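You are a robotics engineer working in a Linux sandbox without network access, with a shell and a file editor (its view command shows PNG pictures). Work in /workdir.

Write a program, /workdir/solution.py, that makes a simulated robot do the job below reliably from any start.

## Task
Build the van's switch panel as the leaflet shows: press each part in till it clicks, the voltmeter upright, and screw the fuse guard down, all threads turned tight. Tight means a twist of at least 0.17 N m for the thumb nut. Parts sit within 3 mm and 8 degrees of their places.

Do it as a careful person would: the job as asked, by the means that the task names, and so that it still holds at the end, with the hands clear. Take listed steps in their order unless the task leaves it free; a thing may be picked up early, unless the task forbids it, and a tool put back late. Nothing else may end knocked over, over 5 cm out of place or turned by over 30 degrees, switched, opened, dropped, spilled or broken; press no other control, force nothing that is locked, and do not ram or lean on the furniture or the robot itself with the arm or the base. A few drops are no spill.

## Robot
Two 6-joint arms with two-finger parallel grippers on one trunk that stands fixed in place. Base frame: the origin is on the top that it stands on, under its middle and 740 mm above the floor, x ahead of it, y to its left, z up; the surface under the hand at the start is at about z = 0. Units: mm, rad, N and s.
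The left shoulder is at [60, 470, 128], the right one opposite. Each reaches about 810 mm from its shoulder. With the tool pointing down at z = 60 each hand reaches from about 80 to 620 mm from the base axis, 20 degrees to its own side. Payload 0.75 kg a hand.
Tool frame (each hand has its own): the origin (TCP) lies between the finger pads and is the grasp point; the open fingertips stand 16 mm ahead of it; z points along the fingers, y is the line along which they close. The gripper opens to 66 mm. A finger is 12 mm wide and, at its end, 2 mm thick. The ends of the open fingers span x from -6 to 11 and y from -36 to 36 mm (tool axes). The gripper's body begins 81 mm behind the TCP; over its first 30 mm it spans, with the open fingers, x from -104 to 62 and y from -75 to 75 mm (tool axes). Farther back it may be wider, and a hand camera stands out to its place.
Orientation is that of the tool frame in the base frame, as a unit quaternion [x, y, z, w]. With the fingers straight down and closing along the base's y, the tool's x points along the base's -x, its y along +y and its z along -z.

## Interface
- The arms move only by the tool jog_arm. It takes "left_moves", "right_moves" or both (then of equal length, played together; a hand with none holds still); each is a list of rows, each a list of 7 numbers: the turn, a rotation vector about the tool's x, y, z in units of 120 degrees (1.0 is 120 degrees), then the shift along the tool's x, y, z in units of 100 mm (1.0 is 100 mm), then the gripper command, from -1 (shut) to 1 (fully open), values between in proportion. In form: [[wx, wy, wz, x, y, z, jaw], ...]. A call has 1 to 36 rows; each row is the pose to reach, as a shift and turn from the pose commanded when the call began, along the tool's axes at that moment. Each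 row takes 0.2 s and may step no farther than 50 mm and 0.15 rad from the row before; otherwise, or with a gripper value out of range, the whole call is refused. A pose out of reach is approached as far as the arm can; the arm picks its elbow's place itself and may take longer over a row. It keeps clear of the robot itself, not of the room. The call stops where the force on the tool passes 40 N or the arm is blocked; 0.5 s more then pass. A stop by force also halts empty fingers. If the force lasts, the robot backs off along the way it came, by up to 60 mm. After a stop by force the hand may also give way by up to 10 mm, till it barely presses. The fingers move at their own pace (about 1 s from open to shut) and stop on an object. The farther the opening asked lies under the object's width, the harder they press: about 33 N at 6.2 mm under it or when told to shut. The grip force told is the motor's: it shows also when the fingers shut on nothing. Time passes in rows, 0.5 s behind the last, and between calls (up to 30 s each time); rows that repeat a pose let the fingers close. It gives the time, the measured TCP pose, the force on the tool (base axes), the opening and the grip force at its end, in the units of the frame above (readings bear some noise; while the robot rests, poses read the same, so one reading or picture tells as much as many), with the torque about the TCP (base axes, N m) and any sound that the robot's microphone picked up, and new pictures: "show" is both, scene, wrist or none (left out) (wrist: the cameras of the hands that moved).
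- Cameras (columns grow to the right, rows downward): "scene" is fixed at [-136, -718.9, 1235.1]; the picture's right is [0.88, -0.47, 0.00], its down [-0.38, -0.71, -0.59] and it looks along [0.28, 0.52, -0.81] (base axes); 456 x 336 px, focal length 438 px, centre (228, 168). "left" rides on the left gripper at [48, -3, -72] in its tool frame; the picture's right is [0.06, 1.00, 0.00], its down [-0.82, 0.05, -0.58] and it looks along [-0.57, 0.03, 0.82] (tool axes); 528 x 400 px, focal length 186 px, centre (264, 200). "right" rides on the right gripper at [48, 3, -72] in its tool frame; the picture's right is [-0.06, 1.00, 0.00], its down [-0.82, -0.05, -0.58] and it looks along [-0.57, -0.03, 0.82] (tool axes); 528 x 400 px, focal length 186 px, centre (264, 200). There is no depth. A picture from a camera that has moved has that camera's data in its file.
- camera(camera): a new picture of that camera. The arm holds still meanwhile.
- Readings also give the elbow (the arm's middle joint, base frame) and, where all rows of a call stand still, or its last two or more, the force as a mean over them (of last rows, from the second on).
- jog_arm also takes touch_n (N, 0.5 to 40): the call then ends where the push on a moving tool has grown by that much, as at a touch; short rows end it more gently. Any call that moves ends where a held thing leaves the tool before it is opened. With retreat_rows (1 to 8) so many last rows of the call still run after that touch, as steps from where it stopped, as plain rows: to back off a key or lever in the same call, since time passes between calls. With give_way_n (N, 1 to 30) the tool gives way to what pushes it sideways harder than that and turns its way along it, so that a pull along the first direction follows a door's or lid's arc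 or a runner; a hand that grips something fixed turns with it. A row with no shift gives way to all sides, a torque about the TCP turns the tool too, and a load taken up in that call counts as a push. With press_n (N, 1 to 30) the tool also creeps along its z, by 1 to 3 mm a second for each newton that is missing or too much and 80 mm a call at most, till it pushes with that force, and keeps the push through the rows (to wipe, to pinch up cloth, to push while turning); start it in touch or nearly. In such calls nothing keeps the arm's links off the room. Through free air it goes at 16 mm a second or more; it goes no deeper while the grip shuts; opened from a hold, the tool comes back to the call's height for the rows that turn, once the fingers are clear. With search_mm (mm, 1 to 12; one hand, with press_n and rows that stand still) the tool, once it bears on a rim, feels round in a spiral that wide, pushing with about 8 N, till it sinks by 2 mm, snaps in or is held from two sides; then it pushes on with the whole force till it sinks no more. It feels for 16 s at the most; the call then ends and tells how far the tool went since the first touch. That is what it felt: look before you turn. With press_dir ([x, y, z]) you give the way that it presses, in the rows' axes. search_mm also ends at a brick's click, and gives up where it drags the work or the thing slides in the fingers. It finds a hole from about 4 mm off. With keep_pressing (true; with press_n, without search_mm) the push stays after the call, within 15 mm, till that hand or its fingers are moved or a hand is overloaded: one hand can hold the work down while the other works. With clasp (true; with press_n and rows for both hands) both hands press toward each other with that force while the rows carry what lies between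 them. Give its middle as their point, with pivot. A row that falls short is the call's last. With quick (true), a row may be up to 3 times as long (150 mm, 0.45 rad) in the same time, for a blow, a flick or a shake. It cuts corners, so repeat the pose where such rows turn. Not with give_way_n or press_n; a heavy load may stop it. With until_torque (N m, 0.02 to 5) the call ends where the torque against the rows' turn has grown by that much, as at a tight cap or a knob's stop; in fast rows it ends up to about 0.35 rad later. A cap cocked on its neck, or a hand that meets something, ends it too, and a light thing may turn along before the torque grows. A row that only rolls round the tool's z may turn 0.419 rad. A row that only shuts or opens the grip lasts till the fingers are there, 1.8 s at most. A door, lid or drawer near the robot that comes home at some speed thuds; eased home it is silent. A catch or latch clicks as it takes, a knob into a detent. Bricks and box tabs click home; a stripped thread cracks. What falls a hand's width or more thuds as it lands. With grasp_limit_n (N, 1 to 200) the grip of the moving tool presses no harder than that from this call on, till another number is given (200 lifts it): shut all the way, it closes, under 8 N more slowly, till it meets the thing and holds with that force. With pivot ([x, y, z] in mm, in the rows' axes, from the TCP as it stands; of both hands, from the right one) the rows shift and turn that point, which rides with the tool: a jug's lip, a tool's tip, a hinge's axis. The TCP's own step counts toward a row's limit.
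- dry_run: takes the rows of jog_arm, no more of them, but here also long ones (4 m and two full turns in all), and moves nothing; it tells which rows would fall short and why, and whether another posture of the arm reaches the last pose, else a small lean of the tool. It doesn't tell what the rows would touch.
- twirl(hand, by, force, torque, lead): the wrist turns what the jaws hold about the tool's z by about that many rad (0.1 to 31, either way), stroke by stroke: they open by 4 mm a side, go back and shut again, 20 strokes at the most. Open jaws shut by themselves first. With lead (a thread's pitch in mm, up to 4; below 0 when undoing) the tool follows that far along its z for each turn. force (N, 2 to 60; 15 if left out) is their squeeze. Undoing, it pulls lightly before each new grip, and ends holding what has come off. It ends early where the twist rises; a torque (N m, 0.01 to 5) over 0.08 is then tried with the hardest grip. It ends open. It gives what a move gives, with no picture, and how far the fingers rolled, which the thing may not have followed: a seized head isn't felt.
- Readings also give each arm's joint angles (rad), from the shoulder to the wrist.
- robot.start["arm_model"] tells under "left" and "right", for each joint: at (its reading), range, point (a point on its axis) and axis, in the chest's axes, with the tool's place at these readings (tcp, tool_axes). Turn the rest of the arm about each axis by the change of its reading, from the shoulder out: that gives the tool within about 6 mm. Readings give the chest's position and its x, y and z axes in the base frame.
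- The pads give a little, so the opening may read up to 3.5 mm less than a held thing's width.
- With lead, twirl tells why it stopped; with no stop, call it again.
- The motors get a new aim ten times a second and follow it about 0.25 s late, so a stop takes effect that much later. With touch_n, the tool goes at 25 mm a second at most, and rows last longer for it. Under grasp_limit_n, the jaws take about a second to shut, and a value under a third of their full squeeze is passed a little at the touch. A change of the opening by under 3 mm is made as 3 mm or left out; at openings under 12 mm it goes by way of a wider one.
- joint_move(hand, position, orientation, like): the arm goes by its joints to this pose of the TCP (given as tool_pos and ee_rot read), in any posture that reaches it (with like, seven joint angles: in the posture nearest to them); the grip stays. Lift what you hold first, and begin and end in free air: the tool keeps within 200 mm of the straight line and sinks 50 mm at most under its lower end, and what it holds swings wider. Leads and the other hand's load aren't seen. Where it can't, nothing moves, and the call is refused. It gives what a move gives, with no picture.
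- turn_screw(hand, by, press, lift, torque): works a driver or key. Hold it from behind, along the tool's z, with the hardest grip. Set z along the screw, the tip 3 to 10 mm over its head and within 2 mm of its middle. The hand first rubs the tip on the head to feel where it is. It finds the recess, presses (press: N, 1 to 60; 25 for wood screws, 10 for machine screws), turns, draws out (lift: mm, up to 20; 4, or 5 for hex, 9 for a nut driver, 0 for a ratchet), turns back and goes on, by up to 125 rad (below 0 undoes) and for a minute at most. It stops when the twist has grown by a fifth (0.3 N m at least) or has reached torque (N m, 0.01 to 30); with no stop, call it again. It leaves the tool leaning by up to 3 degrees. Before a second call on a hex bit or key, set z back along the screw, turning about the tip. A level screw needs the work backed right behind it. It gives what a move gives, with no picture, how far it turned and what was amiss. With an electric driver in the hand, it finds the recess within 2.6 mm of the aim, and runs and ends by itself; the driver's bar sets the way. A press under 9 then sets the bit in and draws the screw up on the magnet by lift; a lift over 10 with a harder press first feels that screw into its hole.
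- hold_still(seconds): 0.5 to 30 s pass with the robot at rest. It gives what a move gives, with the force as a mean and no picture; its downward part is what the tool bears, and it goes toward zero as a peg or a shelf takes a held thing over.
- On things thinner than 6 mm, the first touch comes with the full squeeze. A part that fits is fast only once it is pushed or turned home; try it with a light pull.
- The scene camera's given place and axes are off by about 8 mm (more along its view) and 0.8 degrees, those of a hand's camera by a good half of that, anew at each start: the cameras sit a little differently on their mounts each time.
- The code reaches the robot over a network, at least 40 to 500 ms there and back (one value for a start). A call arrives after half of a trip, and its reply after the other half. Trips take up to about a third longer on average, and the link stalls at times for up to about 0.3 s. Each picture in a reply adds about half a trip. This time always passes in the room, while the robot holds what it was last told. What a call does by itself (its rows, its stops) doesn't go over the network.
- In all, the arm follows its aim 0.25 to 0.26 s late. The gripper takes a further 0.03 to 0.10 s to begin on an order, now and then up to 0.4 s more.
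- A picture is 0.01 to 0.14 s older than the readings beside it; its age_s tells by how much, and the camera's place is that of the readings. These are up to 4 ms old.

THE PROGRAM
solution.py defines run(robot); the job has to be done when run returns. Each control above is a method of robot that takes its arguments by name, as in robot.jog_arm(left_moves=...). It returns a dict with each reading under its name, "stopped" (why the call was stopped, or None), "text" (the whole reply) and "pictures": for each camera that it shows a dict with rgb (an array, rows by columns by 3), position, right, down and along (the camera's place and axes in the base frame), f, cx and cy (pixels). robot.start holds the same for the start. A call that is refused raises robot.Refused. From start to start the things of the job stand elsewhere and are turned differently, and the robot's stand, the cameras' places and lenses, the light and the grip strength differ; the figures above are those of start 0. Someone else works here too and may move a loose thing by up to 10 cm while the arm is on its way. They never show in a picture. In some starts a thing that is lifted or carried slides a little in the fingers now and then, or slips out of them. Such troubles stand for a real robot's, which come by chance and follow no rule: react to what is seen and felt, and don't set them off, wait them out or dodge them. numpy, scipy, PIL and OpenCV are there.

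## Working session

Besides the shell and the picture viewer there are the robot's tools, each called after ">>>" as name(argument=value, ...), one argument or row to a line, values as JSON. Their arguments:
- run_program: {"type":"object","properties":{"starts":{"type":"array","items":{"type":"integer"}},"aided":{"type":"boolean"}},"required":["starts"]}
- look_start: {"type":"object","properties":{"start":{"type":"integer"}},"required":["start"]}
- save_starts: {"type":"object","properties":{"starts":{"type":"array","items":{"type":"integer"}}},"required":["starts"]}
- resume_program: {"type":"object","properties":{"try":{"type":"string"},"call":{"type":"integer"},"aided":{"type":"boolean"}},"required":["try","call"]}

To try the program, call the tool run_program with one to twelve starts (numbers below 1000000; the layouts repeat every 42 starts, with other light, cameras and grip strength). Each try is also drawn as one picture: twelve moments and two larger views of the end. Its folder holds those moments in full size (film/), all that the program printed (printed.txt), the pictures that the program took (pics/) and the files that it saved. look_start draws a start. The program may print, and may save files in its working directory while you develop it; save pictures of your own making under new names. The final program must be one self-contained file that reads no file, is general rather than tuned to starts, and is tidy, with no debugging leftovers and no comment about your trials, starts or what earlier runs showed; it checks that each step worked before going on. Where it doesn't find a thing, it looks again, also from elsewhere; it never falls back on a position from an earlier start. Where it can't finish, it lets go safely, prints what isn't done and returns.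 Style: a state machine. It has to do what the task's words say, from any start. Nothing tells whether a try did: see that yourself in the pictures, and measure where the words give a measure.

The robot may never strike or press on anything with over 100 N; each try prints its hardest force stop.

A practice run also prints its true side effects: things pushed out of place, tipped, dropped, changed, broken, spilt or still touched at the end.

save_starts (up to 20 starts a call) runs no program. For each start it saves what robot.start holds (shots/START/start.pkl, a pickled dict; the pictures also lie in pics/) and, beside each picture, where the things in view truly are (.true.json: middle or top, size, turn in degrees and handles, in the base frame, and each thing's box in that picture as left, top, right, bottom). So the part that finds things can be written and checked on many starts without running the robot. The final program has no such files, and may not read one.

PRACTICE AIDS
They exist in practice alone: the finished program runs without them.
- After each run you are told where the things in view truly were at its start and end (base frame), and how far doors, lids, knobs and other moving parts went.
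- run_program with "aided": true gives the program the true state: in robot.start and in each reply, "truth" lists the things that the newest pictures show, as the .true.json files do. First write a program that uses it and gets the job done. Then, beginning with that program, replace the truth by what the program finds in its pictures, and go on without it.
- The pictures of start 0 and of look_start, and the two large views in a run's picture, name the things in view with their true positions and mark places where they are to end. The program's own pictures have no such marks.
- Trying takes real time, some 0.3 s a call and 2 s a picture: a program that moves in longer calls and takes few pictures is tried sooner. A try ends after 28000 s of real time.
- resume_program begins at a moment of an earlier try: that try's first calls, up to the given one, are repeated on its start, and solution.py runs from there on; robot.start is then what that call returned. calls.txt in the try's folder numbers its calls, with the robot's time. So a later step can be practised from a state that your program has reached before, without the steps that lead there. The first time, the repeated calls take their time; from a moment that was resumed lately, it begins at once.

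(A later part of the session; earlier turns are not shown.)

```bash
cd /workdir && wc -l src/*.py && ls runs | tail -30
```

```text
   197 src/a_base.py
   262 src/b_kit.py
    68 src/c_scene.py
   194 src/d_view.py
   444 src/e_find.py
   184 src/e_survey.py
   371 src/f_arm.py
    90 src/g_look.py
   225 src/h_plan.py
   491 src/j_job.py
  2526 total
040_start56
041_start102
041_start106
041_start107
041_start85
041_start93
041_start95
041_start96
041_start97
041_start98
041_start99
042_start108
042_start109
042_start114
042_start115
042_start116
042_start118
042_start120
042_start121
042_start123
042_start125
043_start108
043_start109
043_start115
043_start118
043_start120
043_start123
043_start46
043_start93
044_start108
```

```bash
cd /workdir && cat src/j_job.py
```

```text
# ----------------------------------------------------------------------------------------------
# The job
# ----------------------------------------------------------------------------------------------

HOVER = 6.0
SETBACKS_PER_PART, MOVES_PER_PART, SURVEYS_PER_PART = 20, 18, 8
DIAL_TOLERANCE = 4.0
STROKES, NUT_OPENING = 22, 35.0
# Twists as the wrist reads them, its own friction included: a nut has seated, it is tight, it is amply so.
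SNUG, TIGHT, AMPLY_TIGHT = 0.14, 0.23, 0.3


class Job:
    """The state machine: each state is a method that does one step and gives the next state."""

    def __init__(self, robot):
        self.robot = robot
        self.sounds = []
        self.arms = [Arm(robot, name, self.sounds) for name in ("left", "right")]
        self.bench = None
        self.part = None
        self.grasp = None
        self.goal = None
        self.doubted = None
        self.insertions = self.fastenings = 0
        self.setbacks, self.moves, self.surveys = Counter(), Counter(), Counter()

    def run(self, state):
        while state is not None:
            #dev dev.state(self, state)
            try:
                state = state()
            except Exception as trouble:
                #dev if not isinstance(trouble, Setback): log('CRASH', __import__('traceback').format_exc())
                print(f"{self.part.name if self.part else 'getting ready'}: {trouble}")
                #dev log('SETBACK', trouble)
                self.setbacks[self.part] += 1
                state = self.recover if self.setbacks[self.part] < SETBACKS_PER_PART + 6 else self.report

    # -- helpers

    def hopeless(self):
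        return self.setbacks[self.part] >= SETBACKS_PER_PART or self.moves[self.part] >= MOVES_PER_PART

    def park(self, arm):
        if np.abs(arm.joints - arm.parked()).max() > 0.1:
            arm.travel(self.bench.scene(), arm.parked())

    def use(self, arm):
        """Makes an arm the working one, with the other out of its way."""
        if arm is not self.arm:
            self.park(self.arm)
        self.arm = arm

    def handiest(self, tools, opening):
        """Of some tool poses, the one that an arm takes with least effort; that arm becomes the working one."""
        scene = self.bench.scene(self.part)
        way = easiest((effort(arm, scene, tool, opening, 0) + length(difference(arm.tool, tool)[:3]) / 4 + (arm is not self.arm), arm, tool)
                      for arm in self.arms for tool in tools)
        if way is None:
            raise Setback("no hand reaches it in its seat")
        self.use(way[1])
        return way[2]

    def look(self):
        return Look(self.arm.look(), self.bench.scene(self.part), glare=True)

    def move_to(self, tool):
        q = self.arm.posture(tool, self.arm.opening - 2)
        if q is None:
            raise Setback(f"the {self.arm.name} arm does not reach there")
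        self.arm.travel(self.bench.scene(), q)

    def hold(self, grasp):
        """Notes how the part is held, or with None that the hand is empty."""
        self.grasp = grasp
        self.arm.load = np.zeros((0, 4)) if grasp is None else moved(inverse(grasp.tool), self.part.balls)

    def held_place(self):
        return self.arm.tool @ inverse(self.grasp.tool)

    def at_goal(self, height, angle=0.0):
        """The tool pose that holds the part at a height above its goal, screwed on by an angle."""
        return shift(0, 0, height) @ self.goal @ turn(2, -angle) @ self.grasp.tool

    def holding(self):
        return self.grasp is not None and self.arm.opening > 3

    def check_grip(self, look):
        """Sees how the part now lies in the hand; tells whether that is much as it was."""
        part, expected = self.part, self.held_place()
        if not self.holding():
            raise Setback("it has left the fingers")
        place, quality = fit_in_hand(part, expected, look)
        #dev dev.fit('hand', part, place, look, quality, difference(expected, place), self.arm.opening)
        place = place if quality > FAINT_FIT else expected
        change = difference(expected, place)
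        square = self.grasp.square and abs(self.arm.opening - self.grasp.width) < 2.5
        if part.kind == "fuse" and (abs(change[4]) > 2 or length(change[:3]) > 0.1):
            square = False
        self.hold(replace(self.grasp, tool=inverse(place) @ look.view.tool, square=square))
        if part.name == "voltmeter":
            dial = read_dial(part, place, [look])
            part.dial = part.dial if dial is None else dial
            #dev log('dial', dial)
        return length(change[:3]) < 0.1 and length(change[3:]) < 4

    def let_go(self):
        """Opens the fingers without a jolt and draws them back."""
        arm = self.arm
        arm.relax()
        self.part.place = self.held_place()
        arm.set_jaw(max(arm.opening, self.grasp.width) + self.grasp.room)
        self.hold(None)
        arm.withdraw(-APPROACH * arm.tool[:3, 2])

    # -- getting ready

    def calibrate(self):
        for arm in self.arms:
            arm.reset_aim(arm.parked())
        for arm in self.arms:
            self.arm = arm
            calibrate_on_console(arm)
            arm.follow(arm.swing(arm.joints, arm.parked()))
            #dev log(arm.name, len(arm.sightings), np.degrees(arm.offsets), np.degrees(arm.mount_error[:3]), arm.mount_error[3:], arm.base)
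        self.bench = Bench(np.mean([arm.base for arm in self.arms], axis=0))
        return self.survey

    def survey(self):
        """Looks over the bench: all of it at first, later until the part in turn is found."""
        bench, part, looks = self.bench, self.part, []
        if part is not None and self.surveys[part] == SURVEYS_PER_PART // 2:
            part.decoys.clear()
        for arm in sorted(self.arms, key=lambda arm: arm is not self.arm):
            self.use(arm)
            arm.set_jaw(FULL_OPENING)
            postures = survey_postures(arm, self.surveys[part])
            looks += bench.looks([arm.travel(bench.scene(), q, look=True) for q in postures])
            if part is not None:
                bench.review(looks)
                bench.discover(looks, GOOD_FIT if self.surveys[part] == 0 else FAINT_FIT)
                if part.place is not None:
                    break
        if part is None:
            bench.discover(looks, GOOD_FIT)
        #dev dev.parts(bench)
        self.surveys[part] += 1
        return self.choose

    def choose(self):
        """Takes the next part in the leaflet's order."""
        self.part = part = next((part for part in self.bench.parts if not part.done), None)
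        if part is None or self.hopeless():
            return self.finish
        if part.place is None:
            return self.survey if self.surveys[part] < SURVEYS_PER_PART else self.finish
        return self.locate

    def locate(self):
        """Looks at the part from close by, and at what lies around it."""
        bench, part, spot = self.bench, self.part, self.part.place[:3, 3]
        for arm in sorted(self.arms, key=lambda arm: -arm.side * spot[1] - 60 * (arm is self.arm)):
            postures = close_postures(arm, bench.scene(part), part, self.setbacks[part])
            if len(postures) > 1:
                break
        self.use(arm)
        arm.set_jaw(FULL_OPENING)
        looks = bench.looks([arm.travel(bench.scene(), q, look=True) for q in postures])
        bench.review(looks, part)
        bench.confirm(part, looks, max(GOOD_FIT - 0.04 * self.surveys[part], FAINT_FIT))
        if part.place is None:
            bench.discover(looks, GOOD_FIT)
            raise Setback("it is not where it was seen")
        looks = bench.amid_others(part, looks)
        part.place, _ = fit_at_rest(part, part.place, looks)
        if part.kind == "knob":
            part.place = bore_down(part, part.place, looks)
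        if part.name == "voltmeter":
            part.dial = read_dial(part, part.place, looks)
            #dev log('dial', part.dial)
        fast = part.sunk and part.kind != "guard" and (self.fastenings > 0 or "snap" in self.sounds)
        return self.fasten() if fast or self.ready_to_fasten() and self.fastenings < 2 else self.pick

    # -- handling a part

    def pick(self):
        part = self.part
        way = Planner(self.arms, self.bench, part).pick()
        self.insertions = self.fastenings = 0
        if way is None:
            raise Setback("there is no way to grip it")
        _, arm, grasp, part.place, part.dial = way
        #dev log('plan', round(way[0], 1), arm.name, 'tilt', round(grasp.tilt), 'lean', round(lean(-(part.place @ grasp.tool)[:3, 2])), grasp.square, grasp.room)
        self.use(arm)
        arm.set_jaw(grasp.width + grasp.room)
        self.move_to(part.place @ grasp.tool @ shift(0, 0, -APPROACH))
        look = self.look()
        place, quality = fit_at_rest(part, part.place, [look])
        #dev dev.fit('pre', part, place, look, quality, place[:3, 3] - part.place[:3, 3])
        if quality < GOOD_FIT:
            # A view may show it badly: the close looks hold if they have twice found it at this spot.
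            doubted, self.doubted, place = self.doubted, part.place[:3, 3], part.place
            if doubted is None or length(doubted - self.doubted) > 6:
                raise Setback("it does not lie as it did")
        part.place, tool = place, place @ grasp.tool
        part.picks.append(tool)
        arm.glide(tool @ shift(0, 0, -APPROACH + 6))
        arm.settle(tool @ shift(0, 0, -APPROACH + 6))
        arm.glide(tool, 6)
        if arm.miss(tool) < 5:
            arm.settle(tool, 1.2, 2)
        #dev log('at grasp', round(arm.miss(tool), 1), (arm.tool - tool)[:3, 3], arm.force)
        if arm.miss(tool) > 3:
            raise Setback("the fingers met something on their way")
        arm.grip()
        #dev log('closed', arm.opening, grasp.width, (arm.tool - tool)[:3, 3])
        if not 0.66 * grasp.width < arm.opening < grasp.width + 3:
            raise Setback("the fingers did not close on it")
        self.hold(replace(grasp, tool=grasp.tool @ nudge(difference(tool, arm.tool) * (0, 1, 0, 1, 0, 1))))
        if part.started and not arm.comes_free():
            self.let_go()
            raise Setback("it is caught in its seat")
        part.place = None
        self.moves[part] += 1
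        self.sounds.clear()
        arm.glide(shift(0, 0, LIFT) @ tool, 6)
        return self.decide

    def decide(self):
        """With the part in the hand: to its seat, or down again for a better grasp."""
        part, arm = self.part, self.arm
        self.check_grip(self.look())
        planner = Planner(self.arms, self.bench, part, held=True)
        to_seat = None
        if (part.name != "voltmeter" or part.dial is not None) and self.insertions < 3 and not self.hopeless():
            to_seat = planner.seat_way(arm, self.grasp, part.dial)
        way = to_seat if to_seat and to_seat[0] < 5 else easiest(filter(None, [to_seat, planner.rest_way(arm, self.grasp)]))
        way = way or planner.makeshift_rest(arm, self.grasp)
        #dev log('decide', way and round(way[0], 1), way and way[1][:3, 3], way and lean(-(way[1] @ self.grasp.tool)[:3, 2]))
        if way is None:
            raise Setback("there is no place for it")
        self.goal = way[1]
        return self.insert if way is to_seat else self.put_down

    def put_down(self):
        part, arm = self.part, self.arm
        self.move_to(self.at_goal(20))
        if not self.check_grip(self.look()) and not self.hopeless():
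            raise Setback("it has shifted in the fingers")
        arm.glide(self.at_goal(0.3), 4)
        #dev log('put', (arm.tool - self.at_goal(0))[:3, 3], arm.force)
        self.let_go()
        part.place = settled(part, part.toppled(part.place))
        return self.choose

    def insert(self):
        """Holds the part over its seat, looks at both, and brings it in."""
        part, arm = self.part, self.arm
        self.insertions += 1
        if part.kind == "nut":
            self.goal = self.goal @ turn(2, arm.spare_roll(self.at_goal(part.leeway)))
        self.move_to(self.at_goal(part.entry + HOVER + 8))
        arm.glide(self.at_goal(part.entry + HOVER), 4)
        look = self.look()
        if not self.check_grip(look) or not self.grasp.square:
            raise Setback("it has shifted in the fingers")
        seat = part.seat @ turn_deg(2, -part.dial) if part.name == "voltmeter" else self.goal
        error = console_error(look.including(part.bodies(self.held_place())), seat[:3, 3])
        #dev log('console', error)
        self.goal = shift(*error) @ seat
        if part.kind == "nut":
            return self.screw
        if part.kind == "fuse":
            arm.push([self.at_goal(self.land() - 1)] * 8, self.goal[:3, 3], np.minimum(np.arange(2, 17, 2), 14))
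            #dev log('lower', -1, (arm.tool - self.at_goal(0))[:3, 3], arm.force, arm.sounds)
        elif self.feel_in() > part.surely_in:
            raise Setback("it did not find its way in")
        if part.name == "voltmeter":
            self.set_upright()
        self.let_go()
        return self.feel_guard if part.kind == "guard" else self.inspect

    def lower(self, heights):
        """Lowers the part in line with its seat until it bears; gives the height at which it stays."""
        self.arm.glide(self.at_goal(self.part.entry + 3), 4)
        self.arm.settle(self.at_goal(self.part.entry + 3))
        return self.arm.lower(self.at_goal(0), heights)

    def land(self):
        """Sets a fuse on its clips or a nut on its thread, in steps so small that it is not forced askew."""
        return self.lower(self.part.leeway - np.arange(-1, 5.1, 1.2))

    def feel_in(self):
        """Lowers a part that fits loosely at first, and feels for its way in if it bears too early."""
        part = self.part
        height = self.lower([part.entry - 2.5, *np.arange(part.entry - 5, part.leeway, -4), part.leeway])
        for _ in range(3 if part.kind == "guard" else 1):
            if height > part.surely_in:
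                self.arm.feel_in(4, 10)
                #dev dev.reply(self.arm, difference(self.goal, self.held_place()))
                self.check_grip(self.look())
                height = (self.held_place() - self.goal)[2, 3]
        return height

    def set_upright(self):
        """Turns the voltmeter in its hole until its scale is upright."""
        for _ in range(3):
            self.check_grip(self.look())
            askew = self.part.askew(self.held_place())
            #dev log('askew', askew)
            if abs(askew) < DIAL_TOLERANCE / 2:
                break
            self.arm.glide(self.held_place() @ turn_deg(2, -askew) @ self.grasp.tool)

    def inspect(self):
        """Looks at a part that was left standing in its seat."""
        part, look = self.part, self.look()
        place, quality = fit_at_seat(part, [look])
        #dev dev.fit('seat', part, place, look, quality, difference(part.seat, place))
        if quality < GOOD_FIT:
            return self.locate
        part.place = place
        if part.name == "voltmeter":
            part.dial = read_dial(part, place, [look])
            #dev log('dial', part.dial)
        return self.fasten() if self.ready_to_fasten() else self.locate

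    def ready_to_fasten(self):
        part = self.part
        if part.name == "voltmeter" and (part.dial is None or abs(part.askew(part.place)) > DIAL_TOLERANCE):
            return False
        return part.started

    def fasten(self):
        return {"guard": self.feel_guard, "nut": self.tighten}.get(self.part.kind, self.press)

    def fingertips_on_top(self, opening):
        """The handiest tool pose that has the fingertips on the seated part's top."""
        part = self.part
        return self.handiest([part.seat @ turn_deg(2, angle) @ grasp_at(shift(0, 0, part.half[2]), 0, 0).tool
                              for angle in alike_turns(part, part.seat)], opening)

    def feel_guard(self):
        """The clear guard is hard to see, so the fingertips feel whether its middle is as low as it should be."""
        self.fastenings += 1
        home, arm = self.fingertips_on_top(0), self.arm
        arm.open_to(0)
        self.move_to(shift(0, 0, self.part.entry + HOVER) @ home)
        arm.set_jaw(0)
        height = arm.lower(home, [20, 14, 9, 5, 2, -1, -3, -5, -7])
        #dev log('guard felt at', height)
        arm.relax()
        arm.withdraw((0, 0, APPROACH))
        if abs(height) > 3:
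            raise Setback("it does not lie on the console")
        return self.done

    def press(self):
        """Pushes the part home with the fingertips, ever harder until it clicks.

        On a fuse the fingertips stand apart, so that they right it where it leans along its slot.
        One that did not go in at first has caught on its holder's rim, and is rocked off it.
        """
        part = self.part
        self.fastenings += 1
        top, opening = shift(0, 0, part.half[2]), 9 if part.kind == "fuse" else 0
        home = self.fingertips_on_top(opening)
        arm, leaning_by = self.arm, (part.place @ top - part.seat @ top)[:2, 3]
        height = max(carry(part.place, part.hull)[:, 2].max() - (part.seat @ top)[2, 3], part.leeway) + 3
        arm.open_to(opening)
        self.move_to(shift(*leaning_by, height + 14) @ home)
        arm.set_jaw(opening)
        arm.glide(shift(*leaning_by, height) @ home, 5)
        arm.settle(shift(*leaning_by, height) @ home)
        force, correction = 0.0, np.zeros(2)
        while force < 45 and arm.force[2] < 26 + 4 * min(self.fastenings, 2) and height > -2:
            aside = leaning_by * max(1 - force / 12, 0)
            target = shift(*aside + correction, max(height - 2, 0)) @ home
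            if part.kind == "fuse" and self.fastenings > 1 and 1.5 < height < 4.5 and 8 <= force <= 16:
                arm.push([target] * 6, arm.tips, force, np.repeat((1, -1), 3) * (3 + force / 2))
            arm.push([target] * 2, arm.tips, (max(force - 2, 0), force))
            reached = (arm.tool - home)[:3, 3]
            drift, sunk, height = reached[:2] - aside, height - reached[2], reached[2]
            #dev log('push', force, reached, aside, correction, arm.force, arm.sounds)
            if "snap" in self.sounds and height < 1.5 and sunk < 0.5 or length(drift) > 7:
                break
            correction = np.clip(correction - 0.7 * (drift - np.clip(drift, -1, 1)), -2.5, 2.5)
            if sunk < 1:
                force += 4 if arm.force[2] < 24 else 2
        arm.relax()
        arm.withdraw((0, 0, APPROACH))
        clicked, stays_flush = "snap" in self.sounds and abs(height) < 2.5, self.fastenings > 2 and abs(height) < 1.3
        if not (clicked or stays_flush):
            raise Setback("it did not click home")
        return self.done

    def screw(self):
        """Sets the nut on its stud, gives it most of a turn, and tries whether the thread holds it."""
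        arm, height = self.arm, self.land()
        arm.push([self.at_goal(height - 0.5 - angle / (2 * np.pi), angle) for angle in np.linspace(0, STROKE, 45)],
                 self.goal[:3, 3], 3)
        #dev log('turned', (self.held_place() - self.goal)[:3, 3], arm.force, arm.twist)
        height = (self.held_place() - self.goal)[2, 3]
        if arm.comes_free():
            raise Setback("the thread has not taken it")
        self.let_go()
        self.part.place = shift(0, 0, height) @ self.goal
        return self.tighten

    def regrip(self, tool):
        """Lets go of the nut, rolls the hand back and takes the nut anew."""
        arm = self.arm
        arm.relax()
        arm.set_jaw(NUT_OPENING)
        arm.roll(-arm.spare_roll(arm.tool))
        arm.glide(tool, 6)
        arm.settle(tool)
        arm.grip()
        if abs(arm.opening - 2 * self.part.half[0]) > 4:
            raise Setback("the fingers did not close on it")

    def tighten(self):
        """Runs the nut down its stud stroke by stroke, and twists it tight once it has seated."""
        part = self.part
        self.fastenings += 1
        spot = shift(*part.place[:2, 3], part.seat[2, 3] + FINGERTIP - 1)
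        tool = self.handiest([spot @ turn_deg(2, yaw) @ DOWN for yaw in range(0, 360, 45)], NUT_OPENING)
        arm, tool = self.arm, tool @ turn(2, -self.arm.spare_roll(tool))
        arm.set_jaw(NUT_OPENING)
        self.move_to(shift(0, 0, APPROACH) @ tool)
        twist, wanted = 0.0, AMPLY_TIGHT
        for _ in range(STROKES):
            self.regrip(tool)
            if twist < SNUG:
                arm.roll(STROKE, 0.2, until_torque=0.12)
                twist = SNUG if arm.reply["stopped"] else arm.twist
                #dev log('stroke', arm.reply['stopped'], round(arm.twist, 2), round(arm.joints[5], 2), (arm.tool - tool)[:3, 3], arm.force, arm.sounds)
            elif (twist := arm.wrench(wanted)) >= wanted:
                arm.set_jaw(NUT_OPENING)
                arm.withdraw((0, 0, APPROACH))
                #dev dev.fit('tight', part, part.seat, self.look(), twist)
                return self.done
            elif twist > SNUG:
                wanted = max(wanted - 0.02, TIGHT)
        raise Setback("it has not come tight")

    def done(self):
        self.part.done, self.part.place = True, self.part.seat
        self.fastenings = 0
        self.sounds.clear()
        return self.choose

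    # -- trouble and the end

    def recover(self):
        """Gets the hand clear, with the part if it still holds it and its seat does not."""
        part, arm = self.part, self.arm
        if self.bench is None:
            return self.calibrate if self.setbacks[None] < 3 else self.report
        arm.relax()
        arm.pause(1.5)
        if self.grasp is not None:
            held = replace(part, place=self.held_place())
            if not self.holding():
                part.place, part.tumbled = held.place if held.started else settled(part, held.place), True
                self.hold(None)
            elif held.sunk or held.started and not arm.comes_free():
                self.let_go()
        if not self.holding() and arm.jaw == -1 and arm.opening > 3:
            arm.set_jaw(arm.opening + FINGER_ROOM)
        if arm.lowest(arm.joints) < FACE + 30:
            arm.withdraw((0, 0, LIFT) if self.holding() else -APPROACH * arm.tool[:3, 2])
        else:
            arm.reset_aim()
        return self.decide if self.holding() else self.choose

    def finish(self):
        for arm in self.arms:
            self.park(arm)
        return self.report

    def report(self):
        left = [part.name for part in (self.bench.parts if self.bench else kit()) if not part.done]
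        print("Not done: " + ", ".join(left) if left else "The panel is built.")


def run(robot):
    job = Job(robot)
    job.run(job.calibrate)
```

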